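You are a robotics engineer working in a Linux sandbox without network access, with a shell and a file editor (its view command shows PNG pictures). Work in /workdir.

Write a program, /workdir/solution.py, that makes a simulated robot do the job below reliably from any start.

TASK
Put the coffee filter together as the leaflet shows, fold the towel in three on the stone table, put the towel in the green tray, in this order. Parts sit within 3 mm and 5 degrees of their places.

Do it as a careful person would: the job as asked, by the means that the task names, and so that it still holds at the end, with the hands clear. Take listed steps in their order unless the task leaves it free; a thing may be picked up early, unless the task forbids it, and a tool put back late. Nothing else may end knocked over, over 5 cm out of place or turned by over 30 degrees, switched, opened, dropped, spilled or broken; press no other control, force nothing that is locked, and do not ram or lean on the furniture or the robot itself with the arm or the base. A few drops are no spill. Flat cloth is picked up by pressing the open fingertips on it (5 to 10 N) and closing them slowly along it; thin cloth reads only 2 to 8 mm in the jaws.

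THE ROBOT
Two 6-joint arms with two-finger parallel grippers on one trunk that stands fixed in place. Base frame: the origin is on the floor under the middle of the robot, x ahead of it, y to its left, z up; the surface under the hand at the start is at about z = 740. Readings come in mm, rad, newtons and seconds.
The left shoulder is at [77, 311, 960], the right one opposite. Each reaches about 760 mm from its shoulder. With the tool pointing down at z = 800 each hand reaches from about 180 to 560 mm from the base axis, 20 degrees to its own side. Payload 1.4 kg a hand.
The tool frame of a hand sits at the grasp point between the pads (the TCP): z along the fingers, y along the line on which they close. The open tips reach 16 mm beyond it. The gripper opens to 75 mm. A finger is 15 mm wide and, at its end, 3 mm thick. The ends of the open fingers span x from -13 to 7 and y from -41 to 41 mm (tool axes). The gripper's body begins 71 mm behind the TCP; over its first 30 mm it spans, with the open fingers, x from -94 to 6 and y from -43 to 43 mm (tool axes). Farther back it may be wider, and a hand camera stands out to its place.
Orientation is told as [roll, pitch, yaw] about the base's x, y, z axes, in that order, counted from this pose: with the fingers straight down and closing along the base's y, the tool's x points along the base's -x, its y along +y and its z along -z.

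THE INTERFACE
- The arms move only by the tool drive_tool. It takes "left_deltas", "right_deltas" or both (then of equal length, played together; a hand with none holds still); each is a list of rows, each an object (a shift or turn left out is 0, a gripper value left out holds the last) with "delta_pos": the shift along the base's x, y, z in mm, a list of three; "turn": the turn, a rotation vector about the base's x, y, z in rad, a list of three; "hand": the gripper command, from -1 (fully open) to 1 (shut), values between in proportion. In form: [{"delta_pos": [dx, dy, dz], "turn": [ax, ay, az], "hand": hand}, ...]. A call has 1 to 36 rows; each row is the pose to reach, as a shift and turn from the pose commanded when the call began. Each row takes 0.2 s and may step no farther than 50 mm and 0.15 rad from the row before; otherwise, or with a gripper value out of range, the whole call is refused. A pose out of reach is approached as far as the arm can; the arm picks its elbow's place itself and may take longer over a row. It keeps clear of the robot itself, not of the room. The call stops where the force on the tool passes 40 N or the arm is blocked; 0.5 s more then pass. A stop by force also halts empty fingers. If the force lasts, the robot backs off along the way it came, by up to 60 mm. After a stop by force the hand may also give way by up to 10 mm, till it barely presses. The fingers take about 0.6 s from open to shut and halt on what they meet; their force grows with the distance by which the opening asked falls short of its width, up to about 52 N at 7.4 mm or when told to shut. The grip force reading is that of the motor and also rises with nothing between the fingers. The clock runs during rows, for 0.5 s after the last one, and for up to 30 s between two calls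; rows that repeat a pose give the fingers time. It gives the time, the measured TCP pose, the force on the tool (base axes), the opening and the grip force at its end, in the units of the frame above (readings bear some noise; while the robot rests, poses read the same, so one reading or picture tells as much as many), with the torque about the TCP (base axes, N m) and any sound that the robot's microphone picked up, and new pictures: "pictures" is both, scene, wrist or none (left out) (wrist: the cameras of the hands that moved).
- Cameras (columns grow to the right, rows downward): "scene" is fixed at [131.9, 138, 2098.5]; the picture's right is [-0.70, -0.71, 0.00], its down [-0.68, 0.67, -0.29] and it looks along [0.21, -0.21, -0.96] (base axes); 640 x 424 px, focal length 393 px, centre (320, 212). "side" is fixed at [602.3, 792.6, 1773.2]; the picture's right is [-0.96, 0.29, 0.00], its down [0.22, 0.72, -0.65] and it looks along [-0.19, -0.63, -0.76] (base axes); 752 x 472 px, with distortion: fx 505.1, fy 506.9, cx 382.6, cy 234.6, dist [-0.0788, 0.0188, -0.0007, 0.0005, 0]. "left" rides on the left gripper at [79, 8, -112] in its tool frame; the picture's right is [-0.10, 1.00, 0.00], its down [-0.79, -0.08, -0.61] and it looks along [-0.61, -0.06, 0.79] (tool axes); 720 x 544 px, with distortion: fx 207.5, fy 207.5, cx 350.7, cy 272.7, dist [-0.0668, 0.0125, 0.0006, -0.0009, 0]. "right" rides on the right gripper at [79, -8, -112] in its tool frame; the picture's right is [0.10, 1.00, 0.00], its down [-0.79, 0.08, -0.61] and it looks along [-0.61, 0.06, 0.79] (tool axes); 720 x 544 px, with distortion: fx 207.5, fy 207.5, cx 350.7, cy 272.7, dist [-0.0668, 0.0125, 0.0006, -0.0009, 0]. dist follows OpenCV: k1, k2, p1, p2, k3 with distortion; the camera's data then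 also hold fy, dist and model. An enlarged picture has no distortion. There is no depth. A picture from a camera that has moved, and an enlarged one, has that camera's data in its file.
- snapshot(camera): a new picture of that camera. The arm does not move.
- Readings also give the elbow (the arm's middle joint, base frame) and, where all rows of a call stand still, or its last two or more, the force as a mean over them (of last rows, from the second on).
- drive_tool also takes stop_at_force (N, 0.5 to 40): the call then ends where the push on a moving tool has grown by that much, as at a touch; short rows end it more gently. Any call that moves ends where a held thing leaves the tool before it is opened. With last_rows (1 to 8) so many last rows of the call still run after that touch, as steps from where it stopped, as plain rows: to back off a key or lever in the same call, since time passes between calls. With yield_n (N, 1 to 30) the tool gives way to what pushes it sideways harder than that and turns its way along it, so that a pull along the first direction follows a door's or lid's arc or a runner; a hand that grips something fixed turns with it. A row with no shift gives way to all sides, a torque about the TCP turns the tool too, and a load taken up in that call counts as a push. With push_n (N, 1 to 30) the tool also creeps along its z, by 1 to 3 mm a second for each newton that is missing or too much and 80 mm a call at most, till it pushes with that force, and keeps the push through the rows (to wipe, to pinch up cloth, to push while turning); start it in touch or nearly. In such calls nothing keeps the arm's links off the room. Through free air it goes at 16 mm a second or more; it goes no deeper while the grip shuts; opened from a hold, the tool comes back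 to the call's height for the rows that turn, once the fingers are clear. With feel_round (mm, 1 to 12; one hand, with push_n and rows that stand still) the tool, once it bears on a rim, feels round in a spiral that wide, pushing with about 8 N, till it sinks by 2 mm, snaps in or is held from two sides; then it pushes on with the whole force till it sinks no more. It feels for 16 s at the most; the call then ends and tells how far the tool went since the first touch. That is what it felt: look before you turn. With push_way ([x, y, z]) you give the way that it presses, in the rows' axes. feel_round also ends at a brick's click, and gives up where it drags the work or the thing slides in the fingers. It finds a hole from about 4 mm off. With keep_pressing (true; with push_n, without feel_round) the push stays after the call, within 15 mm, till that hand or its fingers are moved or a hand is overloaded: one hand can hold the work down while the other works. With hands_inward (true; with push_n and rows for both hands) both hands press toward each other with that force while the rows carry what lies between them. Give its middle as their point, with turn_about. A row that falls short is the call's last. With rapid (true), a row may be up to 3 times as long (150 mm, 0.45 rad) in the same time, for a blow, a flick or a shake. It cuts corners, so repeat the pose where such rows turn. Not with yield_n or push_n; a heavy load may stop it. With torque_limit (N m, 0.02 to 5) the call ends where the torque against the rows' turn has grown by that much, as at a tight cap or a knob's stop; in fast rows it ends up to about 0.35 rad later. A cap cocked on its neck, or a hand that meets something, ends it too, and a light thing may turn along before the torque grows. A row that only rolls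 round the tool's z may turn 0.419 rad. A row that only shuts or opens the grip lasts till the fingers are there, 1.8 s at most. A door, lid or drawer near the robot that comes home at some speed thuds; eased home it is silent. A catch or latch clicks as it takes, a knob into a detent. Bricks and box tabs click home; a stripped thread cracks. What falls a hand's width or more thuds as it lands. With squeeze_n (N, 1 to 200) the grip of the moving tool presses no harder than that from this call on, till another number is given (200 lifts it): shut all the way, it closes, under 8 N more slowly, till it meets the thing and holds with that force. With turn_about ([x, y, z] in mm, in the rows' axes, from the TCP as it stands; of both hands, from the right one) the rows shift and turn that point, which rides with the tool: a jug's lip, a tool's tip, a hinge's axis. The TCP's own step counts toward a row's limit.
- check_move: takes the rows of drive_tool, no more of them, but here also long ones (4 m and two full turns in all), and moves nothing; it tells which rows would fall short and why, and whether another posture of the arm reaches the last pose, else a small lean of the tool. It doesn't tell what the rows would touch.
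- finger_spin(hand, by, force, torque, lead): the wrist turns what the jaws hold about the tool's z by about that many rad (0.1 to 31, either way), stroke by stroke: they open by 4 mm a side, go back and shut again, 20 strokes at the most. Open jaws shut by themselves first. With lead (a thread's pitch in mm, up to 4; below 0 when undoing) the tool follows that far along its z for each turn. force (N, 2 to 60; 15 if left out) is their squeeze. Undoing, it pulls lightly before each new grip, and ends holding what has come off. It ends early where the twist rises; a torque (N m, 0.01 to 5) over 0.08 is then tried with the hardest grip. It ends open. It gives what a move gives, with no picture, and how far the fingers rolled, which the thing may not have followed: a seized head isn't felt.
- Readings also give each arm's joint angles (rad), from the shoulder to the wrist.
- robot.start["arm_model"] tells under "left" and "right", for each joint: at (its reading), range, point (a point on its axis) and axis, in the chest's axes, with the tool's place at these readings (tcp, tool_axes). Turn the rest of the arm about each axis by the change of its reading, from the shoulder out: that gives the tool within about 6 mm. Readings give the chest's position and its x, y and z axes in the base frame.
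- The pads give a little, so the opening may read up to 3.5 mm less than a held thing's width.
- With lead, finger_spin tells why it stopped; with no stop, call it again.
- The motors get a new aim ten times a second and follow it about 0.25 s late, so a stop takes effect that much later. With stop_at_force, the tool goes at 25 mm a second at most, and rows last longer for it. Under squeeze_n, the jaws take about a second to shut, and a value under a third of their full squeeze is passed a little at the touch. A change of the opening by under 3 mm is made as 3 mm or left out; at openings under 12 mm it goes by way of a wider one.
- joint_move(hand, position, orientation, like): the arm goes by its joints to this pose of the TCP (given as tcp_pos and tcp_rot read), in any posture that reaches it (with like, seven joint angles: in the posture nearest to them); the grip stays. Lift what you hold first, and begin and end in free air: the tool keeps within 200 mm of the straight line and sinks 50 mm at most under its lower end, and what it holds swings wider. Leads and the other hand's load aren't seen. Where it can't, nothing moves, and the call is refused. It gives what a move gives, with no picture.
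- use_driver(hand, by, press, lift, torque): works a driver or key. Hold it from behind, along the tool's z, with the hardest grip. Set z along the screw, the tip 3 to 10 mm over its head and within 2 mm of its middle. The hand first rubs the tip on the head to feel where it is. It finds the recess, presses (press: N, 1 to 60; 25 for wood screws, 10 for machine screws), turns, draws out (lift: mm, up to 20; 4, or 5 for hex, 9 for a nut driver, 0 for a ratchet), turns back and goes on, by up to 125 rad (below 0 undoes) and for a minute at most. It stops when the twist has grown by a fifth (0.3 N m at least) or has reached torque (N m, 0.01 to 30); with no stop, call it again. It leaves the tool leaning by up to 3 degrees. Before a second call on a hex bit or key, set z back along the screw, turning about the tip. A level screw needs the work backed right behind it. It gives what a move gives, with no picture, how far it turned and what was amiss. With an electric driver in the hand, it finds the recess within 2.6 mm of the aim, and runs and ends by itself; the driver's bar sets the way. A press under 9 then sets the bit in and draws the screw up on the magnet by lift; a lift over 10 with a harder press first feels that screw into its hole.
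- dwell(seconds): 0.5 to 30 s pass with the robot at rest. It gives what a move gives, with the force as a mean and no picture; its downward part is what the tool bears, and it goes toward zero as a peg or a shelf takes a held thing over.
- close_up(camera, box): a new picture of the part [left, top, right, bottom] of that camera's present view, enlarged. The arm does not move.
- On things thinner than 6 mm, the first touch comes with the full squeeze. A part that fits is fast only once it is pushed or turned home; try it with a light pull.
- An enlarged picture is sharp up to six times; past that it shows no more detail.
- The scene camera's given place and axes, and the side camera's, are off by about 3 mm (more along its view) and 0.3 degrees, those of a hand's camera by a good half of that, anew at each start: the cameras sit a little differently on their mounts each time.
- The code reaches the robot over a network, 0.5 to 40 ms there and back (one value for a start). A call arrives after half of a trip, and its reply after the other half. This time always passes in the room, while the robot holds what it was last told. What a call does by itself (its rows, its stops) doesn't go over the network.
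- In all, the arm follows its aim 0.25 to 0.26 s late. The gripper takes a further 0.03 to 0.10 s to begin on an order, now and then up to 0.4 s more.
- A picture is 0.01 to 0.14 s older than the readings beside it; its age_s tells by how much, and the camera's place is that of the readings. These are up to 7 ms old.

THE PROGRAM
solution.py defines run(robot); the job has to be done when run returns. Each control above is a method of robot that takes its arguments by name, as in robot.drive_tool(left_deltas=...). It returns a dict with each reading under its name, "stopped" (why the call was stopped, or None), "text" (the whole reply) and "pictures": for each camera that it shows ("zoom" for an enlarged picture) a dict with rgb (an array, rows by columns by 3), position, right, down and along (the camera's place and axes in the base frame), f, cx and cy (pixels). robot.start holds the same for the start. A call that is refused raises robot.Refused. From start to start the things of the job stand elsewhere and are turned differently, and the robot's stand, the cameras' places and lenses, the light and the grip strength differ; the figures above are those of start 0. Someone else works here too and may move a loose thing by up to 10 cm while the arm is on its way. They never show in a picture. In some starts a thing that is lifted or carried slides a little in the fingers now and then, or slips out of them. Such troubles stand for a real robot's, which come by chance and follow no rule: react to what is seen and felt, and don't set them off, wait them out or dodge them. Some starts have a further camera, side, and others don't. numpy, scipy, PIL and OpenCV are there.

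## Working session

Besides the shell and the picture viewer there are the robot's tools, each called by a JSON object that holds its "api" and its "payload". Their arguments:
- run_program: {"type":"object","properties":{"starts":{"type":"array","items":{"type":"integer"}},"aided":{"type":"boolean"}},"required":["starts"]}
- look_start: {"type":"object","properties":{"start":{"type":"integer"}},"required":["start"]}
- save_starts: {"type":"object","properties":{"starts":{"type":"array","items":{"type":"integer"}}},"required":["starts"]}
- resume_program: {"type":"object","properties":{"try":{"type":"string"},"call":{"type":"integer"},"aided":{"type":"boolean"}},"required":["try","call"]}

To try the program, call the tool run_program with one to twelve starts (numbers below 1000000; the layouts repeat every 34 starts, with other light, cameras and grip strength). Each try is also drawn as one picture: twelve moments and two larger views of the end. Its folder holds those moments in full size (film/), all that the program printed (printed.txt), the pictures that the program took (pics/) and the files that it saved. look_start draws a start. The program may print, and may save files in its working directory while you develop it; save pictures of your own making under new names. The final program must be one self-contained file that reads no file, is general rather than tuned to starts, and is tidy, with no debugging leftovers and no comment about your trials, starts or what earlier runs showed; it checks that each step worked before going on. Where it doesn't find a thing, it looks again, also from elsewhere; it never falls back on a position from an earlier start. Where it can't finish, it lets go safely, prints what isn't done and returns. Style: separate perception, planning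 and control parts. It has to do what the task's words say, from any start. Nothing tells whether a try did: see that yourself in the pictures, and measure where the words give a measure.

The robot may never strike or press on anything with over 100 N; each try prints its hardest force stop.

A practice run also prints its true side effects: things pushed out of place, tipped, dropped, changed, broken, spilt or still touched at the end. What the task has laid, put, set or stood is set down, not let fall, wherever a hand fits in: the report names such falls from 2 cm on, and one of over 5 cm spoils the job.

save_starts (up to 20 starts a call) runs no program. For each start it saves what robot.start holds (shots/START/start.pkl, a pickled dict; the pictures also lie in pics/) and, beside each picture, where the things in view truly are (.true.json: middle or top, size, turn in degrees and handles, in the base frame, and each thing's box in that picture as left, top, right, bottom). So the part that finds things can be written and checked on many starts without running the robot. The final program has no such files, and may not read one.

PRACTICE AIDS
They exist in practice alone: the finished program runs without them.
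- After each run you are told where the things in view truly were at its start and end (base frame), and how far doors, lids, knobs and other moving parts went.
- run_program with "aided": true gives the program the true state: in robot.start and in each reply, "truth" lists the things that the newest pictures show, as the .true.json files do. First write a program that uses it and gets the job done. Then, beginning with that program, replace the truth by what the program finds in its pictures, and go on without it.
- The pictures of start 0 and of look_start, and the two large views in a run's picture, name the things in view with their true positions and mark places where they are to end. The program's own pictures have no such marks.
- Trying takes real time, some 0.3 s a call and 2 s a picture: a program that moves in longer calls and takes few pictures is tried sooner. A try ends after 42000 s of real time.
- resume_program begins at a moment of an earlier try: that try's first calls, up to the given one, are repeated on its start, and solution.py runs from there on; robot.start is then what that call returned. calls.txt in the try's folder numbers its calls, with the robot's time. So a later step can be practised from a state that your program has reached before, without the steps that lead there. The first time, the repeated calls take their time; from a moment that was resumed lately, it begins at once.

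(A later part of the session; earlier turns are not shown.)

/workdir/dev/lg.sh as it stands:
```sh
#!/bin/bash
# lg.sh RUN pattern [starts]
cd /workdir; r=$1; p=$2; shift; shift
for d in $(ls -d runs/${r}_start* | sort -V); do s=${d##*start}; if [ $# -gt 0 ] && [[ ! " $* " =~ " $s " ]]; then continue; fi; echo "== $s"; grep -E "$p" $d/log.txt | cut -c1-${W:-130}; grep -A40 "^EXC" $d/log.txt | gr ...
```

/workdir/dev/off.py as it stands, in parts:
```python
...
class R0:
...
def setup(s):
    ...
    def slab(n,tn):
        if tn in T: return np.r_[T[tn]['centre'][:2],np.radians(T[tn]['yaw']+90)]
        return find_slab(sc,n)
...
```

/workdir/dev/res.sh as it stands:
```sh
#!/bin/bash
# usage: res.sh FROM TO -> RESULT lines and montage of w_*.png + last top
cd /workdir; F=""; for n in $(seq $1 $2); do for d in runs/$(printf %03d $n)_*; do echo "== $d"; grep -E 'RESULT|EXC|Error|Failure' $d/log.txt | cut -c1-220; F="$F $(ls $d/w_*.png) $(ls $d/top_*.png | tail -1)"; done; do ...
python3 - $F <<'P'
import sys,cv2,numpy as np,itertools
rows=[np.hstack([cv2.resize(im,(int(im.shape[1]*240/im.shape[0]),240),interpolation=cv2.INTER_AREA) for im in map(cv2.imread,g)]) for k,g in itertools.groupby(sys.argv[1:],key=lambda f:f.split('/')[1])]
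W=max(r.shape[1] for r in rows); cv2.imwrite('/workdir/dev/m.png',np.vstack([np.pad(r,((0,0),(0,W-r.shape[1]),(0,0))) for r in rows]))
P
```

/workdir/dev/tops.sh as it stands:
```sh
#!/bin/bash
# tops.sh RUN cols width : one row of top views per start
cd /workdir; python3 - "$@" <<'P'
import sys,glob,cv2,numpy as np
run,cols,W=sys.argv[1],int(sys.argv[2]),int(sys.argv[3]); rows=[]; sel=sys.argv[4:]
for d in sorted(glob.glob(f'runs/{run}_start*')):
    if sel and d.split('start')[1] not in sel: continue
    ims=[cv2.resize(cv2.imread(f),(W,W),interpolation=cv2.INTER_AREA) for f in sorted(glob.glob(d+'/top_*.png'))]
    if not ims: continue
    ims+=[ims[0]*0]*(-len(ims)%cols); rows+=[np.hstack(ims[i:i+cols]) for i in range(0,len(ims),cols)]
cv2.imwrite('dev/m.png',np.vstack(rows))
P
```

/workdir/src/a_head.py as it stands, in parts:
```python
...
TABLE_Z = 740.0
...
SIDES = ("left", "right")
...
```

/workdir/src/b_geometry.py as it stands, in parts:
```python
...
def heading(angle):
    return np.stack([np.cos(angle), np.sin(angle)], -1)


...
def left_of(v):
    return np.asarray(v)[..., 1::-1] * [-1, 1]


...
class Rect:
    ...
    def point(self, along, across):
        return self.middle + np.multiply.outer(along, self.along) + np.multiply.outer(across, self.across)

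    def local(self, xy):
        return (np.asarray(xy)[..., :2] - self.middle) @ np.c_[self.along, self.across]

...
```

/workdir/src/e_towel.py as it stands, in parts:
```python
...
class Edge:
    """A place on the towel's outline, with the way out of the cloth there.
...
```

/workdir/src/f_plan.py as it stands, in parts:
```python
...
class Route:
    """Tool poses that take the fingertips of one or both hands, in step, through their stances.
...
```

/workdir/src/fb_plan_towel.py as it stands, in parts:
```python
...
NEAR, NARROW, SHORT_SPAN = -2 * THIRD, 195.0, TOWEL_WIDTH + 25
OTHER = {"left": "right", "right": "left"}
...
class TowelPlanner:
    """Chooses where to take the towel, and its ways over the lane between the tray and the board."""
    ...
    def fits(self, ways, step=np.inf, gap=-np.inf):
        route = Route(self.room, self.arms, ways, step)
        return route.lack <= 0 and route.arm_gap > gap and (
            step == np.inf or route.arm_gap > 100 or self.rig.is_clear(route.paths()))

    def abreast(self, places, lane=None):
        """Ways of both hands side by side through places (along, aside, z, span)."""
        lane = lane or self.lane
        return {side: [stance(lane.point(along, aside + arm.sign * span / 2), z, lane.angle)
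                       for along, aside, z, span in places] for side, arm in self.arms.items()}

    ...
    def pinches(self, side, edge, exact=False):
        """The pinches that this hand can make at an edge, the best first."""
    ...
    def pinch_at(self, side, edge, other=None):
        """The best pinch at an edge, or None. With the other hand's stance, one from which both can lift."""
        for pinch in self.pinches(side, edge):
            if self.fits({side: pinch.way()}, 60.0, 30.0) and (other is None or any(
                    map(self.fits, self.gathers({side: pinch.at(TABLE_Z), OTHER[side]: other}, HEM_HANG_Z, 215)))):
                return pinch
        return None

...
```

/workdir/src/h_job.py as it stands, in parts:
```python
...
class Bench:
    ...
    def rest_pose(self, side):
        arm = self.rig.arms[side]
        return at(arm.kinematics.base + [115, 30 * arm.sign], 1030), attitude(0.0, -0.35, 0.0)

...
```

{"api": "resume_program", "payload": {"try": "032_start28", "call": 458, "aided": true}}

```text
start 28: the program ran to its end; ended at 596 s after 29 calls; force stops 0; side effects: none; picture: runs/034_start28/film.png
truly, at the start (base frame, mm): plain filter cup middle [530.0, 286.0, 774.0], turned -143.0 degrees; pierced filter chamber middle [372.0, 346.0, 782.0], turned 97.0 degrees; filter plunger middle [279.0, 380.0, 773.0], turned 71.0 degrees; filter lid middle [486.0, 413.0, 761.0], turned -66.0 degrees; towel middle [454.0, 22.0, 761.0], its own corners [[515.0, 24.0, 741.0], [488.0, -67.0, 741.0], [453.0, -60.0, 786.0], [349.0, 82.0, 768.0]], 24% lying open; stone table top [595.0, 50.0, 740.0], turned -90.0 degrees; towel tray top [416.0, -289.0, 744.0], turned -85.0 degrees; coffee filter board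 middle [407.0, 350.0, 744.0], turned -83.0 degrees; green tray middle [416.0, -289.0, 751.0], turned -85.0 degrees
truly, at the end (base frame, mm): plain filter cup middle [449.0, 352.0, 777.0], turned -132.0 degrees; pierced filter chamber middle [449.0, 353.0, 833.0], turned 92.0 degrees; filter lid middle [450.0, 353.0, 873.0], turned -75.0 degrees; towel middle [426.0, -280.0, 749.0], its own corners [[559.0, -204.0, 745.0], [289.0, -241.0, 757.0], [305.0, -369.0, 752.0], [556.0, -306.0, 782.0]], 34% lying open; stone table top [595.0, 50.0, 740.0], turned -90.0 degrees; towel tray top [416.0, -289.0, 744.0], turned -85.0 degrees; coffee filter board middle [407.0, 350.0, 744.0], turned -83.0 degrees; green tray middle [416.0, -289.0, 751.0], turned -85.0 degrees
```

{"api": "resume_program", "payload": {"try": "032_start28", "call": 458, "aided": true}}

```text
start 28: the program ran to its end; ended at 595 s after 28 calls; force stops 0; side effects: none; picture: runs/035_start28/film.png
truly, at the start (base frame, mm): plain filter cup middle [530.0, 286.0, 774.0], turned -143.0 degrees; pierced filter chamber middle [372.0, 346.0, 782.0], turned 97.0 degrees; filter plunger middle [279.0, 380.0, 773.0], turned 71.0 degrees; filter lid middle [486.0, 413.0, 761.0], turned -66.0 degrees; towel middle [454.0, 22.0, 761.0], its own corners [[515.0, 24.0, 741.0], [488.0, -67.0, 741.0], [453.0, -60.0, 786.0], [349.0, 82.0, 768.0]], 24% lying open; stone table top [595.0, 50.0, 740.0], turned -90.0 degrees; towel tray top [416.0, -289.0, 744.0], turned -85.0 degrees; coffee filter board middle [407.0, 350.0, 744.0], turned -83.0 degrees; green tray middle [416.0, -289.0, 751.0], turned -85.0 degrees
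truly, at the end (base frame, mm): plain filter cup middle [449.0, 352.0, 777.0], turned -132.0 degrees; pierced filter chamber middle [449.0, 353.0, 833.0], turned 92.0 degrees; filter lid middle [450.0, 353.0, 873.0], turned -75.0 degrees; towel middle [425.0, -272.0, 750.0], its own corners [[554.0, -197.0, 745.0], [295.0, -248.0, 747.0], [309.0, -367.0, 751.0], [561.0, -291.0, 770.0]], 33% lying open; stone table top [595.0, 50.0, 740.0], turned -90.0 degrees; towel tray top [416.0, -289.0, 744.0], turned -85.0 degrees; coffee filter board middle [407.0, 350.0, 744.0], turned -83.0 degrees; green tray middle [416.0, -289.0, 751.0], turned -85.0 degrees
```

{"api": "resume_program", "payload": {"try": "032_start34", "call": 336, "aided": true}}

```text
start 34: the program ran to its end; ended at 437 s after 28 calls; force stops 0; side effects: none; picture: runs/036_start34/film.png
truly, at the start (base frame, mm): plain filter cup middle [513.0, 236.0, 777.0], turned -84.0 degrees; pierced filter chamber middle [397.0, 287.0, 779.0], turned 83.0 degrees; filter plunger middle [232.0, 169.0, 773.0], turned 129.0 degrees; filter lid middle [407.0, 206.0, 761.0], turned 90.0 degrees; towel middle [470.0, -71.0, 768.0], its own corners [[510.0, -86.0, 741.0], [473.0, -181.0, 741.0], [502.0, -143.0, 776.0], [420.0, -23.0, 743.0]], 16% lying open; stone table top [545.0, -100.0, 740.0], turned -90.0 degrees; towel tray top [347.0, -455.0, 744.0], turned -83.0 degrees; coffee filter board middle [372.0, 206.0, 744.0], turned -90.0 degrees; green tray middle [347.0, -455.0, 751.0], turned -83.0 degrees
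truly, at the end (base frame, mm): plain filter cup middle [473.0, 237.0, 777.0], turned -87.0 degrees; pierced filter chamber middle [474.0, 236.0, 833.0], turned 72.0 degrees; filter plunger middle [474.0, 234.0, 831.0], turned -155.0 degrees; filter lid middle [475.0, 236.0, 873.0], turned 63.0 degrees; towel middle [351.0, -442.0, 751.0], its own corners [[493.0, -417.0, 747.0], [249.0, -417.0, 745.0], [221.0, -518.0, 746.0], [483.0, -478.0, 747.0]], 33% lying open; stone table top [545.0, -100.0, 740.0], turned -90.0 degrees; towel tray top [347.0, -455.0, 744.0], turned -83.0 degrees; green tray middle [347.0, -455.0, 751.0], turned -83.0 degrees; coffee filter board middle [372.0, 206.0, 744.0], turned -90.0 degrees
```

{"api": "resume_program", "payload": {"try": "032_start41", "call": 430, "aided": true}}

```text
start 41: the program ran to its end; ended at 541 s after 28 calls; force stops 0; side effects: none; picture: runs/037_start41/film.png
truly, at the start (base frame, mm): plain filter cup middle [532.0, 343.0, 777.0], turned 176.0 degrees; pierced filter chamber middle [377.0, 298.0, 779.0], turned 85.0 degrees; filter plunger middle [290.0, 422.0, 773.0], turned -11.0 degrees; filter lid middle [479.0, 430.0, 761.0], turned 159.0 degrees; towel middle [408.0, 105.0, 769.0], its own corners [[452.0, 114.0, 741.0], [429.0, 12.0, 741.0], [441.0, 10.0, 760.0], [335.0, 156.0, 749.0]], 16% lying open; stone table top [595.0, 50.0, 740.0], turned -90.0 degrees; towel tray top [413.0, -200.0, 744.0], turned -87.0 degrees; coffee filter board middle [406.0, 384.0, 744.0], turned -83.0 degrees; green tray middle [413.0, -200.0, 751.0], turned -87.0 degrees
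truly, at the end (base frame, mm): plain filter cup middle [420.0, 386.0, 777.0], turned -174.0 degrees; pierced filter chamber middle [419.0, 386.0, 833.0], turned 99.0 degrees; filter plunger middle [418.0, 387.0, 831.0], turned -52.0 degrees; filter lid middle [420.0, 386.0, 873.0], turned -177.0 degrees; towel middle [421.0, -191.0, 755.0], its own corners [[546.0, -226.0, 745.0], [300.0, -258.0, 745.0], [344.0, -266.0, 745.0], [472.0, -182.0, 745.0]], 33% lying open; stone table top [595.0, 50.0, 740.0], turned -90.0 degrees; towel tray top [413.0, -200.0, 744.0], turned -87.0 degrees; coffee filter board middle [406.0, 384.0, 744.0], turned -83.0 degrees; green tray middle [413.0, -200.0, 751.0], turned -87.0 degrees
```

```bash
cd /workdir; dev/res.sh 34 37
```

```text
== runs/034_start28
RESULT {'bite': 40, 'roll': 0.18, 'sweep': 0} op 3.4 dist [283  53  60 259]
RESULT tilt [ 27.4  -5.6 -84.6]
RESULT over [[137, 68, 35], [118, 20, 282], [134, -66, 308], [190, -21, 55]] [147.5  -3.5]
RESULT end [[151, 72, 5], [-120, 56, 17], [-114, -72, 12], [140, -29, 42]] 286 x 134 fill 0.87
== runs/035_start28
RESULT {'bite': 34, 'roll': 0.3, 'sweep': 1} op 3.4 dist [286  53  59 258]
RESULT tilt [ 27.5  -5.6 -84.5]
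RESULT over [[144, 72, 35], [123, 30, 284], [148, -71, 311], [184, -15, 56]] [148.6  -3.5]
RESULT end [[146, 79, 5], [-115, 48, 7], [-110, -71, 11], [146, -14, 30]] 288 x 134 fill 0.85
== runs/036_start34
RESULT {'bite': 34, 'roll': 0.18, 'sweep': 1} op 3.1 dist [293  68  53 266]
RESULT tilt [  0.1 -45.  -81.6]
RESULT over [[165, 10, 18], [124, 44, 273], [111, -23, 333], [101, -57, 56]] [151.4   0.9]
RESULT end [[151, 19, 7], [-90, 51, 5], [-131, -45, 6], [133, -39, 7]] 280 x 138 fill 0.86
== runs/037_start41
RESULT {'bite': 34, 'roll': 0.18, 'sweep': 1} op 2.2 dist [261  13 137 302]
RESULT tilt [ 28.   -6.4 -85.7]
RESULT over [[169, -23, 43], [118, -44, 283], [160, -68, 172], [109, 30, 5]] [150.9  -2.7]
RESULT end [[125, -35, 5], [-122, -49, 5], [-78, -60, 5], [54, 13, 5]] 282 x 132 fill 0.88
```

View /workdir/dev/m.png

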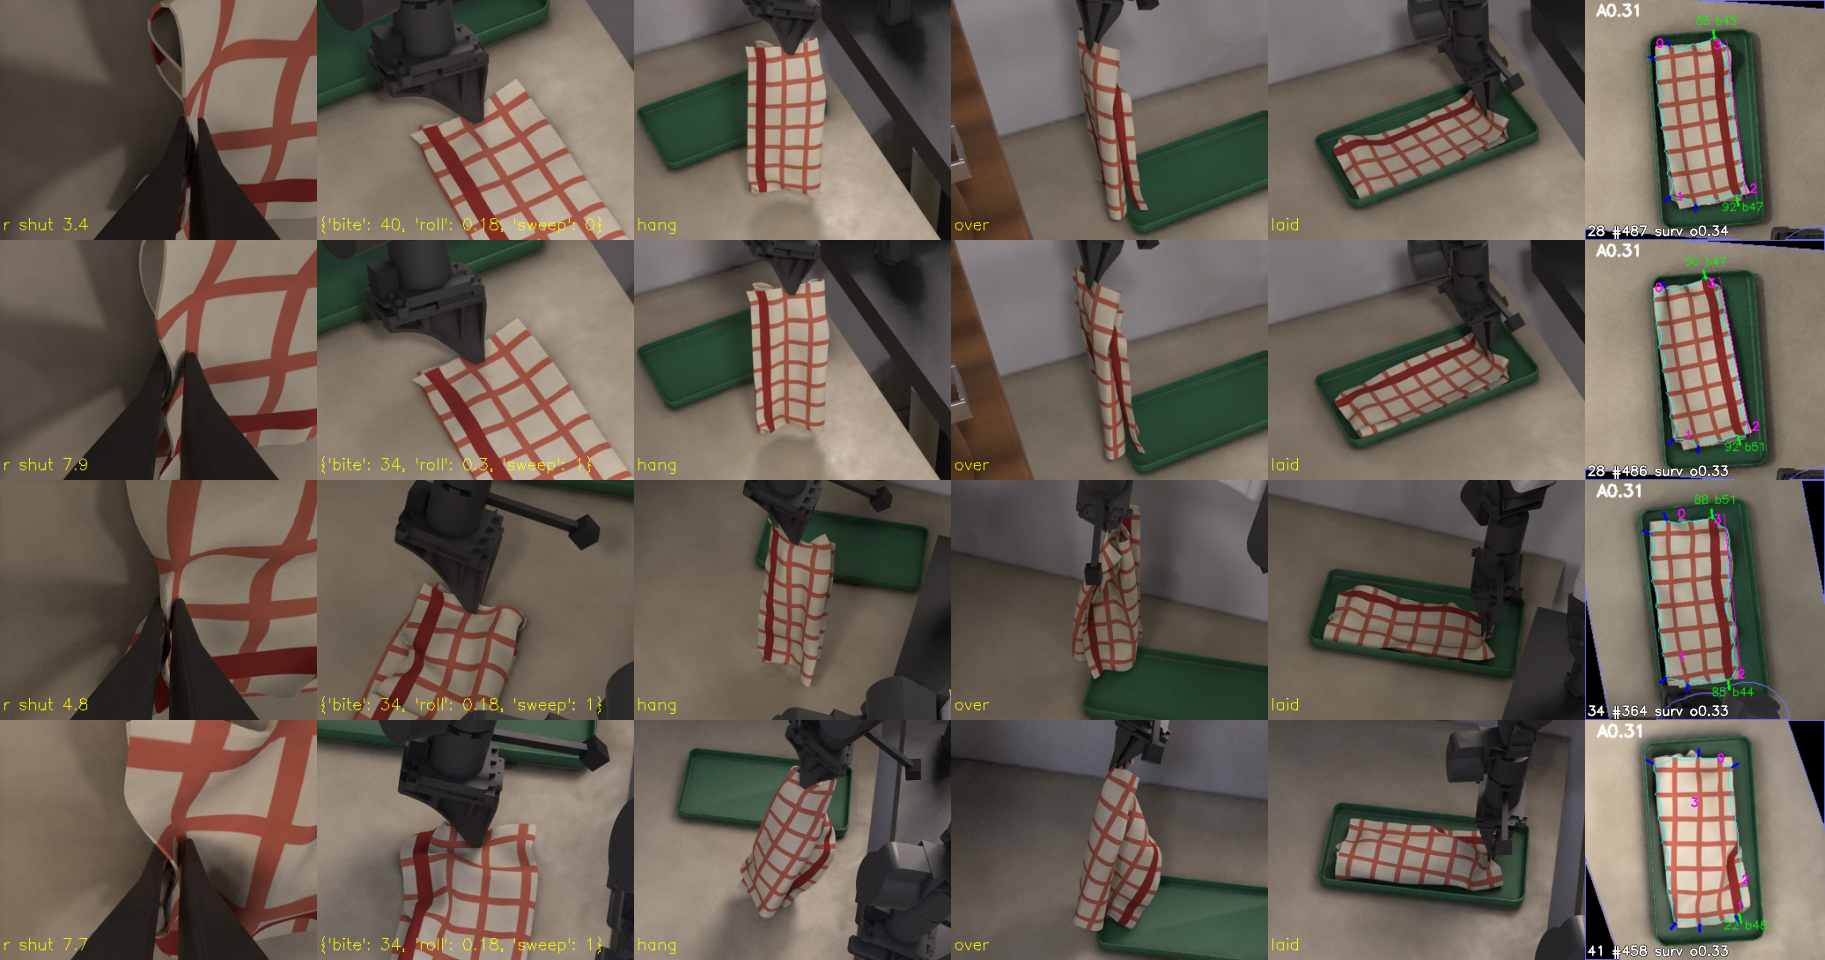

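```bash
cd /workdir; grep -E 'TROUBLE|LOOK|Failure' runs/032_start39/log.txt | head -5; ls runs/032_start39/pics | tail -4; f=$(ls runs/032_start39/pics/*scene.png | tail -1); python3 -c "
import cv2,sys
im=cv2.imread('$f'); cv2.imwrite('dev/m2.png',cv2.resize(im,None,fx=1.5,fy=1.5))"; ./dev/tops.sh 032 8 235 31 36
```

```text
TROUBLE #254 the towel is not to be seen run>from_table>survey
TROUBLE #255 the towel is not to be seen run>from_table>survey
TROUBLE #256 the towel is not to be seen run>from_table>survey
TROUBLE #257 the towel is not to be seen run>from_table>survey
TROUBLE #258 the towel is not to be seen run>from_table>survey
293_scene.json
293_scene.png
294_scene.json
294_scene.png
```

View /workdir/dev/m2.png

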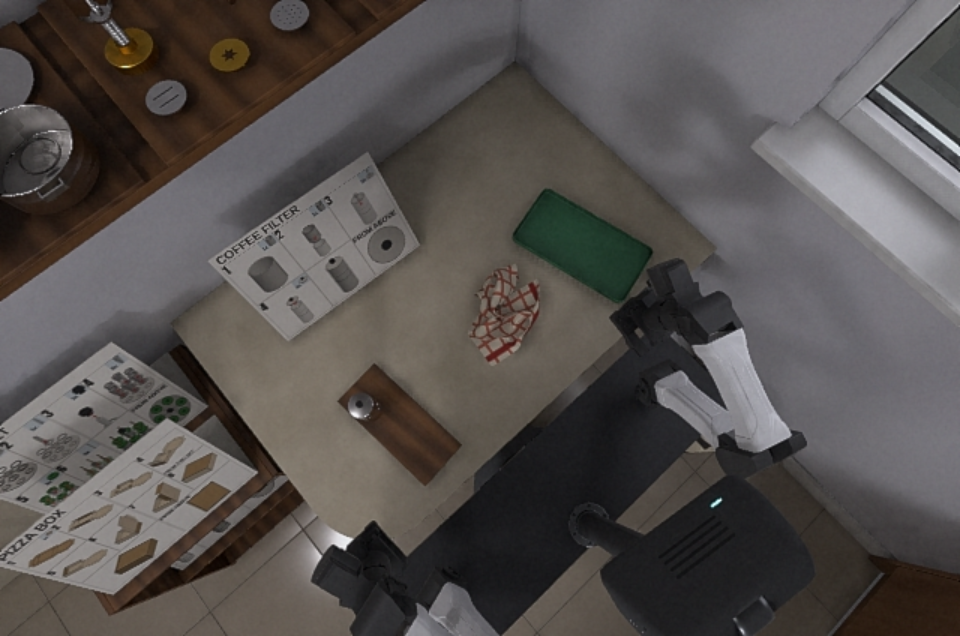

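View /workdir/dev/m.png

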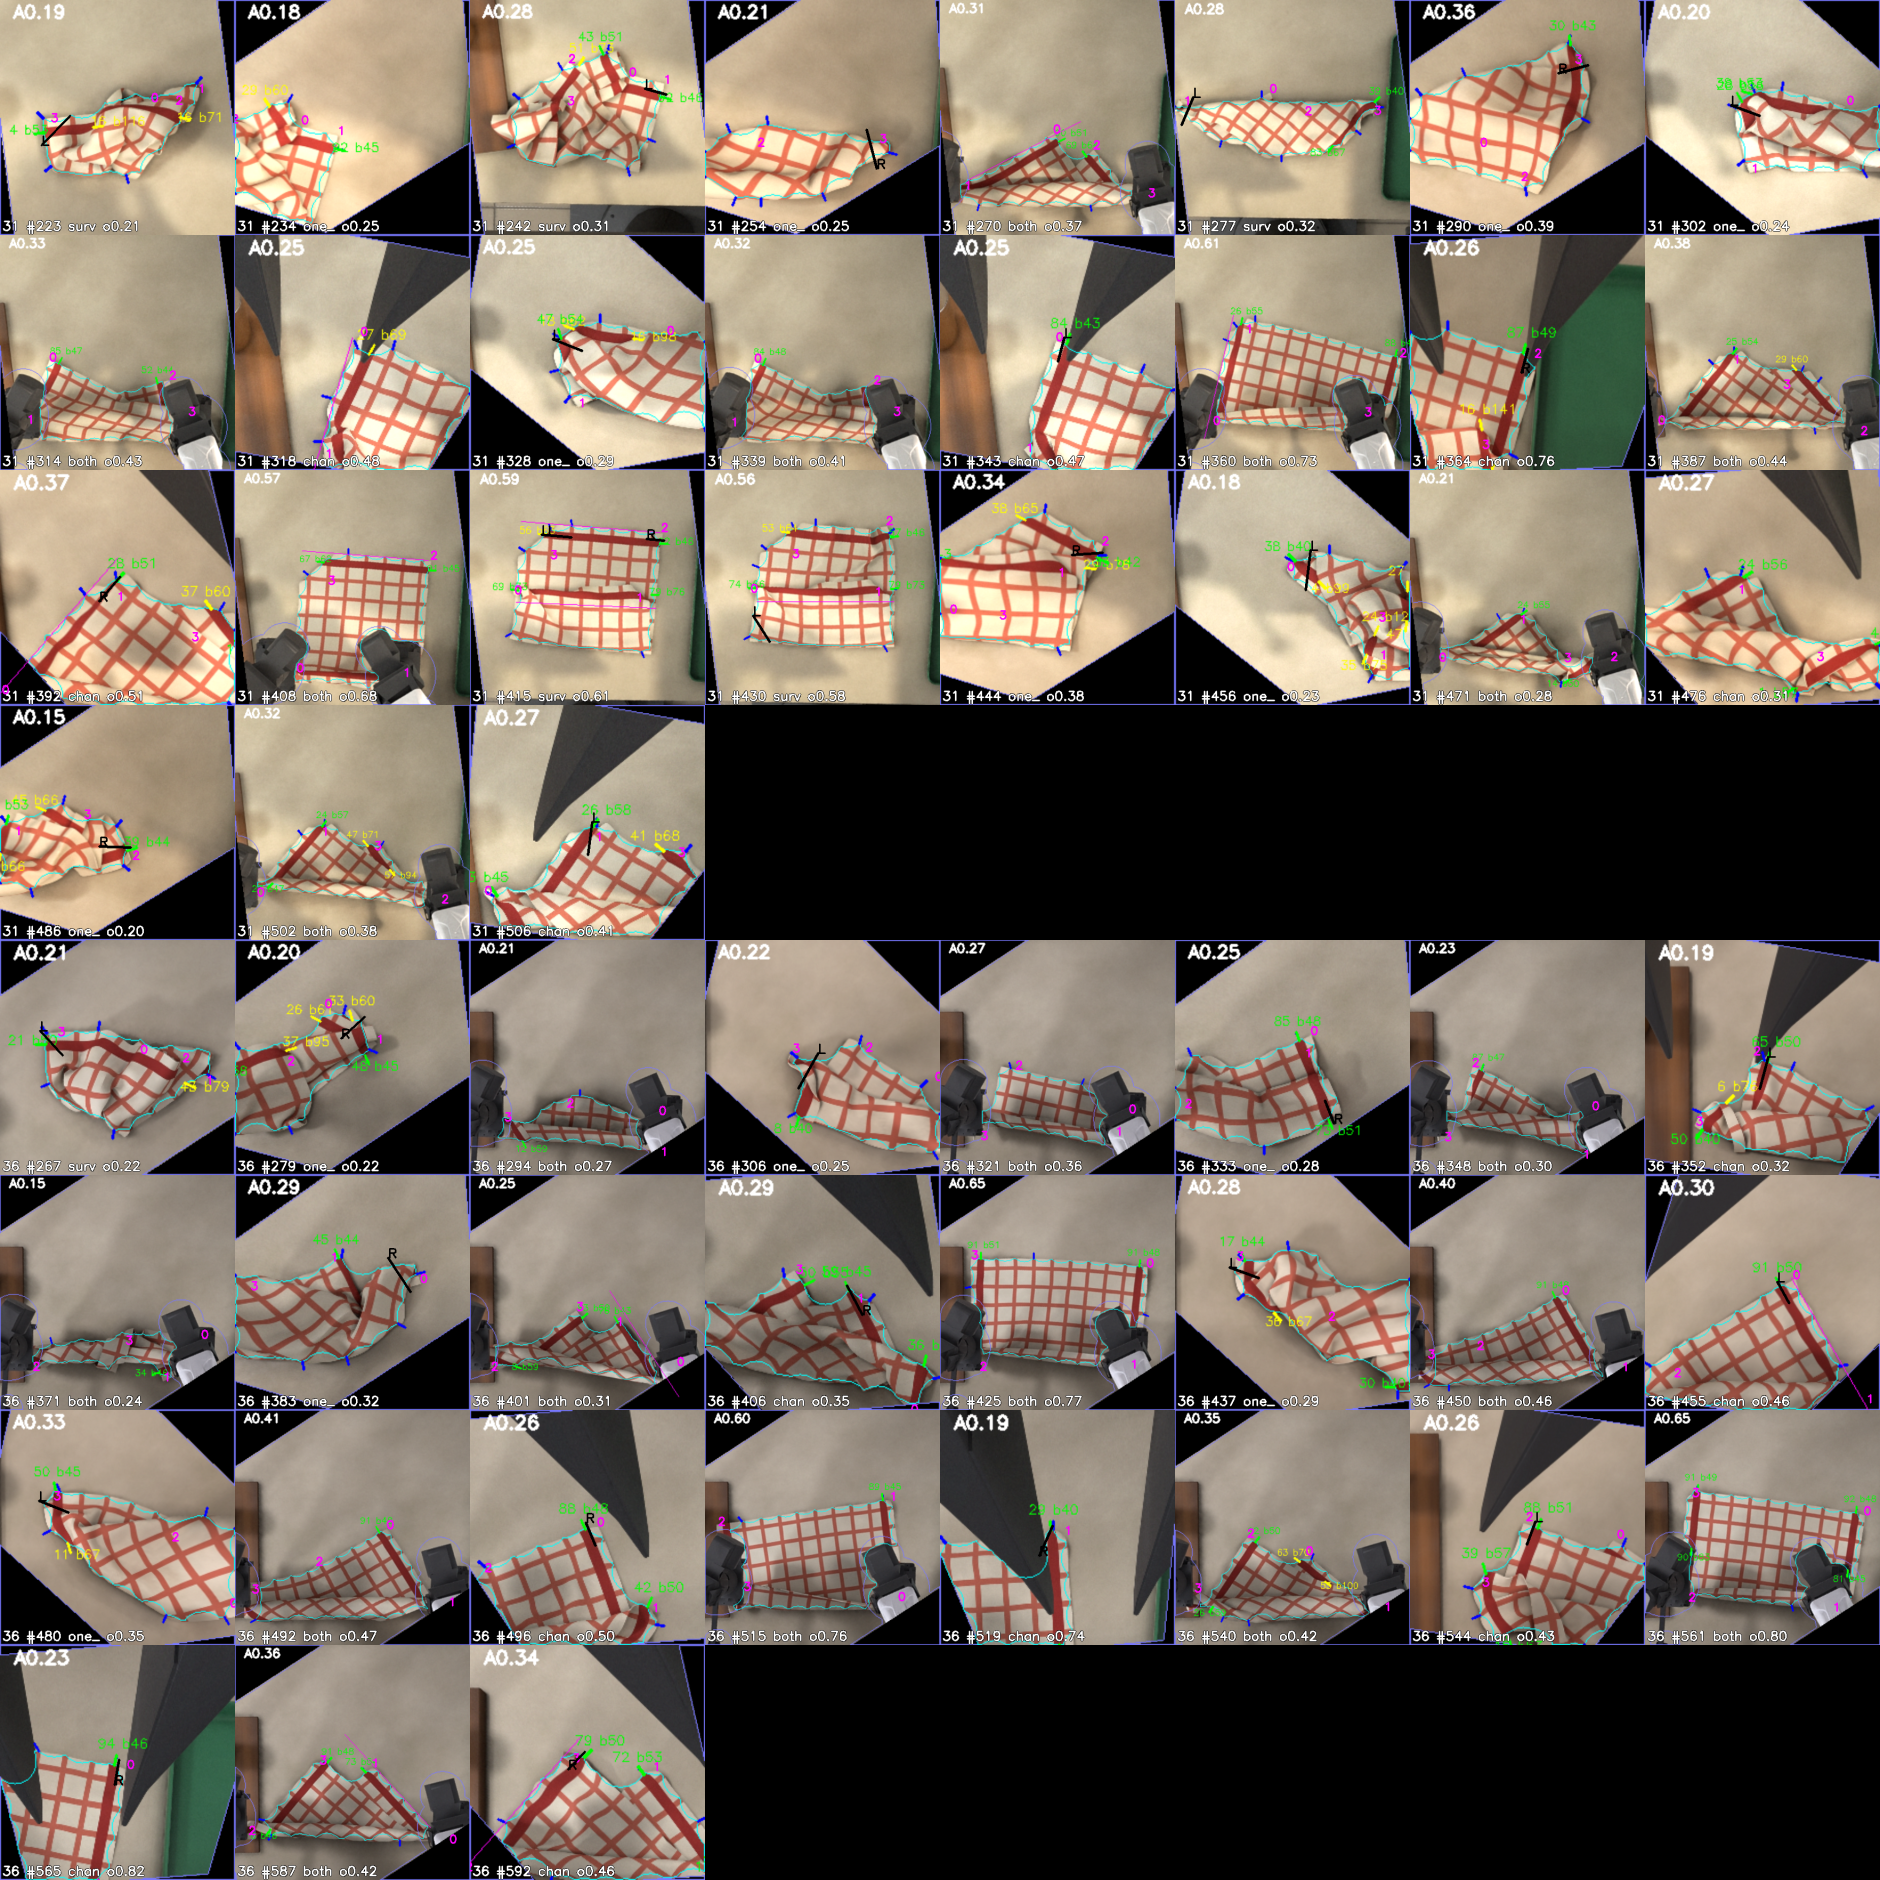

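```bash
cd /workdir/dev; cat S.py t10.py off.py t22.py t28.py | head -120; sed -n 1,75p ../src/d_room.py
```

```text
# loads the current src modules into one namespace:  from S import *
import glob as _g, json, os, pickle, sys, time, glob
for _f in sorted(_g.glob('/workdir/src/*.py')): exec(compile(open(_f).read(),_f,'exec'),globals())
np.set_printoptions(precision=2,suppress=True,linewidth=170)
def truth(s):
    th={}
    for f in glob.glob(f'/workdir/shots/{s%34}/pics/*.true.json'):
        for t in json.load(open(f))['things']: th[t['name']]=t
    return th
def start(s): return pickle.load(open(f'/workdir/shots/{s}/start.pkl','rb'))
def loadv(f):
    f=f[:-4] if f.endswith('.png') else f
    j=f+'.json' if os.path.exists(f+'.json') else os.path.join(os.path.dirname(f),'000_'+f.split('_')[-1]+'.json')
    c=json.load(open(j)); c['rgb']=cv2.imread(f+'.png')[:,:,::-1].copy(); return View(c)
def save_montage(ims,cols,W=None,f='/workdir/dev/m.png'):
    if W: ims=[cv2.resize(i,(W,int(i.shape[0]*W/i.shape[1])),interpolation=cv2.INTER_AREA) for i in ims]
    ims=[np.dstack([i]*3) if i.ndim==2 else i for i in ims]
    H=max(i.shape[0] for i in ims); W=max(i.shape[1] for i in ims)
    ims=[np.pad(i,((0,H-i.shape[0]),(0,W-i.shape[1]),(0,0))) for i in ims]; ims+=[ims[0]*0]*(-len(ims)%cols)
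    cv2.imwrite(f,np.vstack([np.hstack(ims[i:i+cols]) for i in range(0,len(ims),cols)])[:,:,::-1])
sys.modules['<run_path>']=sys.modules[__name__]
def scatter(x,y,c,title='',W=480):
    im=np.full((W,W,3),255,np.uint8); x,y=np.asarray(x,float),np.asarray(y,float)
    if not len(x): return im
    lo=np.array([x.min(),y.min()]); hi=np.array([x.max(),y.max()])+1e-6; P=lambda a,b:(int(35+(a-lo[0])/(hi[0]-lo[0])*(W-45)),int(W-25-(b-lo[1])/(hi[1]-lo[1])*(W-50)))
    for k in (0,1):
        st=10**np.floor(np.log10(hi[k]-lo[k])); st=st/5 if (hi[k]-lo[k])/st<2 else st/2 if (hi[k]-lo[k])/st<5 else st
        for t in np.arange(np.ceil(lo[k]/st)*st,hi[k],st):
            a,b=(P(t,lo[1]),P(t,hi[1])) if k==0 else (P(lo[0],t),P(hi[0],t)); cv2.line(im,a,b,(220,220,220)); cv2.putText(im,'%g'%round(t,4),(a[0]-12,W-8) if k==0 else (0,a[1]+4),0,.4,(0,0,0))
    for a,b,k in zip(x,y,np.broadcast_to(c,x.shape)): cv2.circle(im,P(a,b),2,[(0,0,255),(255,0,0),(0,160,0),(0,0,0)][int(k)],-1)
    cv2.putText(im,title,(40,15),0,.5,(0,0,0)); return im
from S import *
import glob,pickle,sys,types
import S
sys.modules.setdefault('solution',S)
class U(pickle.Unpickler):
    def find_class(s,m,n):
        return getattr(S,n) if hasattr(S,n) and not m.startswith('numpy') else super().find_class(m,n)
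def load(f): return U(open(f,'rb')).load()
if __name__=='__main__':
  for f in sorted(glob.glob('../runs/019_start*/p_*.pkl')):
    view,tc,rec,T,off,pose=load(f)
    print(f[8:],'tilt %.2f'%np.arccos(-pose[1][2,2]),[(p.kind.name,a[0],round(p.seen,2),np.round((p.centre-pose[0])@pose[1]).tolist()) for g,a,p in rec if a[0]<10])
from S import *
class R0:
    def __init__(s,st): s.start=st
def setup(s):
    T=truth(s); st=start(s); rig=Rig(R0(st)); B=Bench(rig)
    sc=View(st['pictures']['scene'])
    def slab(n,tn):
        if tn in T: return np.r_[T[tn]['centre'][:2],np.radians(T[tn]['yaw']+90)]
        return find_slab(sc,n)
    B.slabs={'tray':slab('tray','green tray'),'board':slab('board','coffee filter board')}
    B.table=table_frame(B.slab("tray"),B.slab("board"))
    for h in SIDES: rig.arms[h].aim=B.rest_pose(h)
    posts=[(*T[n]['centre'][:2],32.,895. if 'cup' in n else 825.) for n in T if 'filter' in n and 'board' not in n]
    B.posts=posts
    return T,rig,B,sc
from t10 import *
def why(P,w,step=40.):
    r=Route(P.room,P.arms,w,step); out=['lack %d gap %d'%(r.lack,r.arm_gap)]
    for h,(p,R) in r.poses.items():
        a=P.arms[h]; b=arm_balls(a,p,R); sp=P.room.ball_space(a,b); ok=a.reaches(p,R); i=int(np.nanargmin(sp)) if np.isfinite(sp).any() else 0
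        out.append('%s unreach %s space %.0f@%d/%d %s t%.1f'%(h[0],np.flatnonzero(~ok)[[0,-1]] if (~ok).any() else '-',sp[i],i,len(p),p[i].round(),r.tilts[h][i]))
    return ' | '.join(out)
if __name__=='__main__':
  for f in sorted(glob.glob('../runs/028_start*/trouble_*.pkl')):
    J=load(f); P=J.planner; H=J.hands; n=f[-7:-4]; tr=[l for l in open(os.path.dirname(f)+'/log.txt') if l.startswith('TROUBLE #%d '%int(n))][0].split()[-1]
    print(f[12:],tr[-28:],int(J.span),{h:np.r_[P.lane.local(H.tip(h)),H.tip(h)[2]-740,H.stance(h)[3]].round(1).tolist() for h in SIDES},'lane',P.lane.middle.round())
    if 'stretch' in tr: print('   ',why(P,next(P.gathers({h:H.stance(h) for h in SIDES},TABLE_Z+hang_depth(J.span)+25,max(J.span-20,NARROW)))))
    elif 'technique' in tr: print('   ',why(P,list(P.lays(J.span))[-13]))
from S import *
from t10 import load
items="029 0 290,029 5 385,031 10 457,031 3 274,031 9 391,029 12 462,029 16 339,029 4 399,029 5 331,029 6 340,031 18 361,031 26 487,031 9 302,031 10 418,031 10 366,031 19 342,029 2 458,031 27 326,031 18 254,031 21 419,031 23 428,031 20 315".split(',')
for it in items:
    r,s,n=it.split(); v,t,slabs,toff,origin,count,tc,lane,tag=load(f'/workdir/runs/{r}_start{s}/look_{n}.pkl')
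    c=Cloth(v,lane.point(-90,0),260.,tc,lambda xy:np.zeros(xy.shape[:-1],bool),lambda xy:np.zeros(xy.shape[:-1],bool)); C=np.array(t['own_corners'])+toff
    t0=time.time(); print(it,[(int(np.linalg.norm(C[:,:2]-e.point,axis=1).argmin()),int(100*e.corner),*[int(100*c.pattern_fit(e.point,e.outward,z)[0]) for z in (110,130,150)]) for e in c.corners if e.corner>.45],'%.2f'%(time.time()-t0))


# ======================================================================== perception: the room

def soft(x):
    """0 below -0.5, 1 above 0.5 and a ramp between."""
    return np.clip(x + 0.5, 0, 1)


def disc(radius):
    return cv2.getStructuringElement(cv2.MORPH_ELLIPSE, (2 * int(radius) + 1,) * 2)


def blobs(mask):
    """The connected parts of a mask, the largest first."""
    count, labels, stats, _ = cv2.connectedComponentsWithStats(mask.astype(np.uint8))
    return [labels == i for i in sorted(range(1, count), key=lambda i: -stats[i, cv2.CC_STAT_AREA])[:12]]


def table_colour(view):
    """The colour of the bare table in a picture: that of the brighter half of the work area."""
    grid = Grid((430, -100), 260, 12)
    pixels = grid.pixels(view, TABLE_Z)
    colours = sample(cv2.GaussianBlur(view.rgb, (0, 0), 1.5), pixels)[pixels[..., 0] >= 0].astype(float) + 1
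    if len(colours) < 20:
        colours = view.rgb[::8, ::8].reshape(-1, 3).astype(float) + 1
    return np.median(colours[colours[:, 1] >= np.median(colours[:, 1])], axis=0)


class Colours:
    """What each pixel looks like, judged against the table's colour."""

    def __init__(self, view, table=None, blur=0.8):
        table = table_colour(view) if table is None else table
        self.relative = cv2.GaussianBlur(view.rgb.astype(np.float32), (0, 0), blur) / table.astype(np.float32)
        log = np.log(self.relative + 0.03)
        self.red, self.blue, self.light = log[..., 0] - log[..., 1], log[..., 2] - log[..., 1], log[..., 1]
        self.table = (soft((0.10 - abs(self.red)) / 0.08) * soft((0.13 - abs(self.blue)) / 0.08)
                      * soft((self.light + 0.8) / 0.3))
        self.tray = soft((-self.red - 0.25) / 0.4)
        self.board = soft((self.red - 0.12) / 0.16) * soft((-self.light - 0.15) / 0.3)


SLABS = {"tray": (TRAY_SIZE, TRAY_RIM_Z, 25.0), "board": (BOARD_SIZE, BOARD_Z, 8.0)}


def slab_outline(name, place, eye):
    """Points on the straight edges that bound the tray or the board as seen from eye.

    Gives them in the slab's own frame, with the edges' outward normals.
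    """
    (length, width), top, corner = SLABS[name]
    eye = Rect(place[:2], place[2], length, width).local(eye)
    points, normals = [], []
    for normal, reach, span in (((1, 0), length, width), ((-1, 0), length, width),
                                ((0, 1), width, length), ((0, -1), width, length)):
        normal = np.array(normal, float)
        z = TABLE_Z + 0.5 if eye @ normal > reach / 2 else top - 0.5
        for s in np.arange(corner - span / 2, span / 2 - corner, 8.0):
            points.append(at(normal * reach / 2 + left_of(normal) * s, z))
            normals.append(at(normal, 0))
    return np.array(points), np.array(normals)


def placed(points, place):
    return points @ rotation([0, 0, place[2]]).T + at(place, 0)


def match_outline(view, colours, name, place, search):
    """Where a slab's edges show near their expected places: own points, pixels, pixel normals."""
    own, normals = slab_outline(name, place, view.position)
    points = placed(own, place)
    seen = view.sees(points, 6) & (abs(np.linalg.norm(view.project(points) - view.centre, axis=1))
                                   < 1.7 * view.focal[0])
    own, normals, points = own[seen], normals[seen], points[seen]
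```

```bash
cd /workdir; W=170 dev/lg.sh 032 'PINCH|SPREAD|HANG' 36 | cut -c1-150
```

```text
== 36
PINCH #270 left tip V- b36 w48 op 2.8 tilt 0.40 err [ 9.4 -1.8 -0.4]
HANG #274 est 411 true 428 {'left': (3, 18, 2.8)}
PINCH #284 right tip V- b48 w48 op 5.9 tilt 0.14 err [2.  5.7 3.5]
SPREAD #291 331 356 {'left': (3, 13, 2.8), 'right': (1, 46, 5.2)} [(347, 1.7), (361, 5.8)] hang 104 of 309
HANG #301 est 388 true 355 {'right': (1, 43, 4.5)}
PINCH #311 left tip V- b28 w62 op 14.0 tilt 0.09 err [-1.9 -1.8 -2.4]
SPREAD #318 308 325 {'left': (3, 37, 2.8), 'right': (0, 47, 4.9)} [(316, 2.8), (330, 9.6)] hang 155 of 326
HANG #328 est 373 true 362 {'left': (3, 30, 2.4)}
PINCH #337 right flat V- b51 w36 op 4.2 tilt 0.13 err [-0.5 -8.4  2.3]
SPREAD #345 293 348 {'left': (3, 36, 2.4), 'right': (1, 77, 3.8)} [(336, 1.2), (353, 3.3)] hang 151 of 407
PINCH #355 left end V- b50 w48 op 2.4 tilt 0.11 err [-2.1 -0.1 -1.9]
SPREAD #368 195 364 {'left': (2, 21, 3.1), 'right': (1, 88, 4.2)} [(354, 3.1), (369, 4.9)] hang 173 of 405
HANG #378 est 396 true 373 {'left': (2, 17, 2.8)}
PINCH #388 right tip V- b27 w62 op 2.4 tilt 0.10 err [ 0.4 -3.5 -0.8]
SPREAD #398 316 418 {'left': (2, 23, 4.2), 'right': (0, 11, 2.8)} [(402, 3.1), (423, 7.7)] hang 157 of 320
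PINCH #410 right end V- b45 w48 op 3.8 tilt 0.09 err [-2.8 -0.4 -0.3]
SPREAD #422 195 332 {'left': (2, 21, 3.1), 'right': (1, 5, 2.4)} [(328, 2.4), (337, 6.2)] hang 259 of 406
HANG #432 est 483 true 433 {'right': (1, 4, 2.1)}
PINCH #440 left tip V- b37 w48 op 2.4 tilt 0.15 err [ 5.9 -7.2  0.5]
SPREAD #447 370 431 {'left': (3, 26, 2.1), 'right': (1, 4, 2.1)} [(416, 0.7), (436, 2.1)] hang 214 of 281
PINCH #459 left flat V- b50 w36 op 2.1 tilt 0.45 err [12.2  1.4  1. ]
SPREAD #468 195 272 {'left': (0, 22, 1.8), 'right': (1, 4, 2.4)} [(262, 2.1), (277, 3.3)] hang 361 of 406
HANG #475 est 474 true 428 {'left': (0, 353, 0.7), 'right': (1, 4, 2.1)}
PINCH #482 left tip V- b41 w48 op 2.8 tilt 0.13 err [ 2.2 -1.2 -1.4]
SPREAD #489 370 432 {'left': (3, 21, 2.8), 'right': (1, 3, 2.1)} [(416, 1.4), (437, 1.4)] hang 207 of 281
PINCH #499 right flat V- b48 w36 op 2.1 tilt 0.08 err [-4.4  9.1 -0.3]
SPREAD #512 195 348 {'left': (3, 23, 3.1), 'right': (0, 5, 2.1)} [(343, 3.2), (353, 11.2)] hang 262 of 406
PINCH #522 right end V- b40 w48 op 2.4 tilt 0.12 err [ 1.1 -1.5 -0.2]
SPREAD #537 195 421 {'left': (3, 24, 2.8), 'right': (1, 24, 2.1)} [(407, 1.9), (426, 3.3)] hang 201 of 406
PINCH #547 left flat V- b51 w36 op 2.4 tilt 0.11 err [ 0.2  7.3 -1.9]
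SPREAD #558 195 315 {'left': (2, 14, 2.8), 'right': (1, 24, 2.1)} [(307, 1.7), (320, 5.0)] hang 264 of 405
PINCH #568 right flat V- b46 w36 op 1.8 tilt 0.09 err [-1.4 -8.8 -0.3]
SPREAD #584 195 447 {'left': (2, 12, 2.1), 'right': (0, 9, 1.8)} [(432, 1.1), (452, 1.4)] hang 197 of 405
PINCH #596 right flat V- b50 w36 op 2.4 tilt 0.21 err [1.9 3.2 1.8]
run>run>run>dev_g>    if J.rig.robot.t>DEV.get('limit',1e9)+60: raise SystemError('time')>SystemError: time>
```

```bash
cd /workdir/dev; cat > t33.py <<'EOF'
from off import *
def posts(B):
    b=B.slab('board'); s=np.sign(b.along@B.table.along); B.posts=[(*b.point(s*70,0),32.,895.)]
for s in range(34):
    T,rig,B,sc=setup(s); posts(B); rig.is_clear=lambda p:True
    P=TowelPlanner(B.room,rig)
    if P.lane is None: print(s,'no lane'); continue
    L=P.lane; out=[]
    for kind,span,dx,dy,ang in (('diag',420,205,70,.64),('long',335,262,168,0)):
        row=''
        for aside in (-120,-80,-40,0,40,80,120):
            w=next((w for near in (NEAR,NEAR+28,NEAR+56) for low in (40,100) for w in [P.abreast([(near,aside,TABLE_Z+low,span)])] if P.fits(w)),None)
            if w is None: row+=' .. '; continue
            near=L.local(w['left'][0][:2])[0]; r=Route(P.room,P.arms,w,np.inf); r2=''
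            for h,sg in (('right',1),('left',-1)):
                for k in SIDES: rig.arms[k].aim=(r.poses[k][0][-1]+(k==h)*np.array([0,0,150.]),r.poses[k][1][-1])
                o=heading(L.angle-sg*ang); e=Edge(L.point(near+dx,aside+sg*dy),o,50,.9,-sg*left_of(o))
                p=P.pinch_at(h,e,w[OTHER[h]][0])
                r2+=h[0].upper() if p else h[0] if P.pinches(h,e) else '-'
            for k in SIDES: rig.arms[k].aim=B.rest_pose(k)
            row+=' '+r2+' '
        out.append(row)
    print('%2d'%s,L.middle.round(),'w%d'%L.width,'|'.join(out),flush=True)
EOF
time python3 t33.py
```

```text
 0 [511. -70.] w401  R-  RL  RL  RL  RL  RL  RL | --  R-  R-  --  --  --  -- 
 1 [510. -34.] w408  R-  RL  RL  RL  RL  RL  RL | R-  R-  --  --  --  --  -L 
 2 [548. -32.] w414  R-  RL  RL  RL  RL  RL  -L | --  --  --  --  --  --  -- 
 3 [559. -13.] w415  R-  RL  RL  RL  RL  RL  -L | --  --  --  --  --  --  -- 
 4 [565.   4.] w410  R-  RL  RL  RL  RL  RL  -L | --  --  --  --  --  --  -- 
 5 [571. -98.] w416  R-  R-  R-  R-  RL  RL  RL | --  --  --  --  --  --  -- 
 6 [574.  12.] w392  R-  RL  RL  RL  RL  -L  -L | --  --  --  --  --  --  -- 
 7 [559. 104.] w403  RL  RL  RL  -L  -L  -L  -L | --  --  --  --  --  --  -- 
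 8 [578. -12.] w370  R-  R-  RL  RL  RL  RL  -L | --  --  --  --  --  --  -- 
 9 [572. -23.] w410  R-  R-  RL  RL  RL  RL  -L | --  --  --  --  --  --  -- 
10 [532. -64.] w403  R-  R-  RL  RL  RL  RL  RL | --  R-  --  --  --  --  -- 
11 [528. -71.] w402  R-  R-  RL  RL  RL  RL  RL | --  R-  --  --  --  --  -- 
12 [506.  37.] w376  R-  RL  RL  RL  RL  RL  -L | R-  --  --  --  -L  -L  -- 
13 [567.  40.] w409  RL  RL  RL  RL  RL  -L  -L | --  --  --  --  --  --  -- 
14 no lane
15 [575.  -1.] w414  R-  RL  RL  RL  RL  -L  -L | --  --  --  --  --  --  -- 
16 [568. -75.] w405  R-  R-  R-  RL  RL  RL  RL | --  --  --  --  --  --  -- 
17 [ 525. -110.] w410  R-  R-  R-  RL  RL  RL  RL | --  --  R-  R-  --  --  -- 
18 [528.  40.] w358  RL  RL  RL  RL  RL  -L  -L | --  --  --  --  --  --  -L 
19 [512.  -7.] w417  RL  RL  RL  RL  RL  RL  RL | R-  R-  --  --  --  --  -L 
20 [564.  -0.] w378  R-  RL  RL  RL  RL  RL  -L | --  --  --  --  --  --  -- 
21 [576.  90.] w354  RL  RL  RL  -L  -L  -L  -L | --  --  --  --  --  --  -- 
22 [576.   7.] w365  R-  RL  RL  RL  RL  -L  -L | --  --  --  --  --  --  -- 
23 [530.  21.] w393  RL  RL  RL  RL  RL  RL  -L | R-  --  --  --  --  --  -- 
24 [524.  -0.] w402  R-  RL  RL  RL  RL  RL  RL | R-  --  --  --  --  --  -L 
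25 [550. -53.] w399  R-  R-  RL  RL  RL  RL  RL | --  --  --  --  --  --  -- 
26 [559. -37.] w416  R-  R-  RL  RL  RL  RL  RL | --  --  --  --  --  --  -- 
27 [580. -24.] w395  R-  R-  RL  RL  RL  RL  RL | --  --  --  --  --  --  -- 
28 [562.  23.] w414  R-  RL  RL  RL  RL  -L  -L | --  --  --  --  --  --  -- 
29 [528. -63.] w414  R-  R-  RL  RL  RL  RL  RL | R-  R-  --  --  --  --  -- 
30 [574.  31.] w405  R-  RL  RL  RL  RL  -L  -L | --  --  --  --  --  --  -- 
31 [564. -31.] w409  R-  R-  RL  RL  RL  RL  RL | --  --  --  --  --  --  -- 
32 no lane
33 [519. 100.] w409  RL  RL  RL  RL  -L  -L  -L | --  --  --  -L  -L  --  -- 
real	0m14.656s
user	0m14.190s
sys	0m0.135s
```

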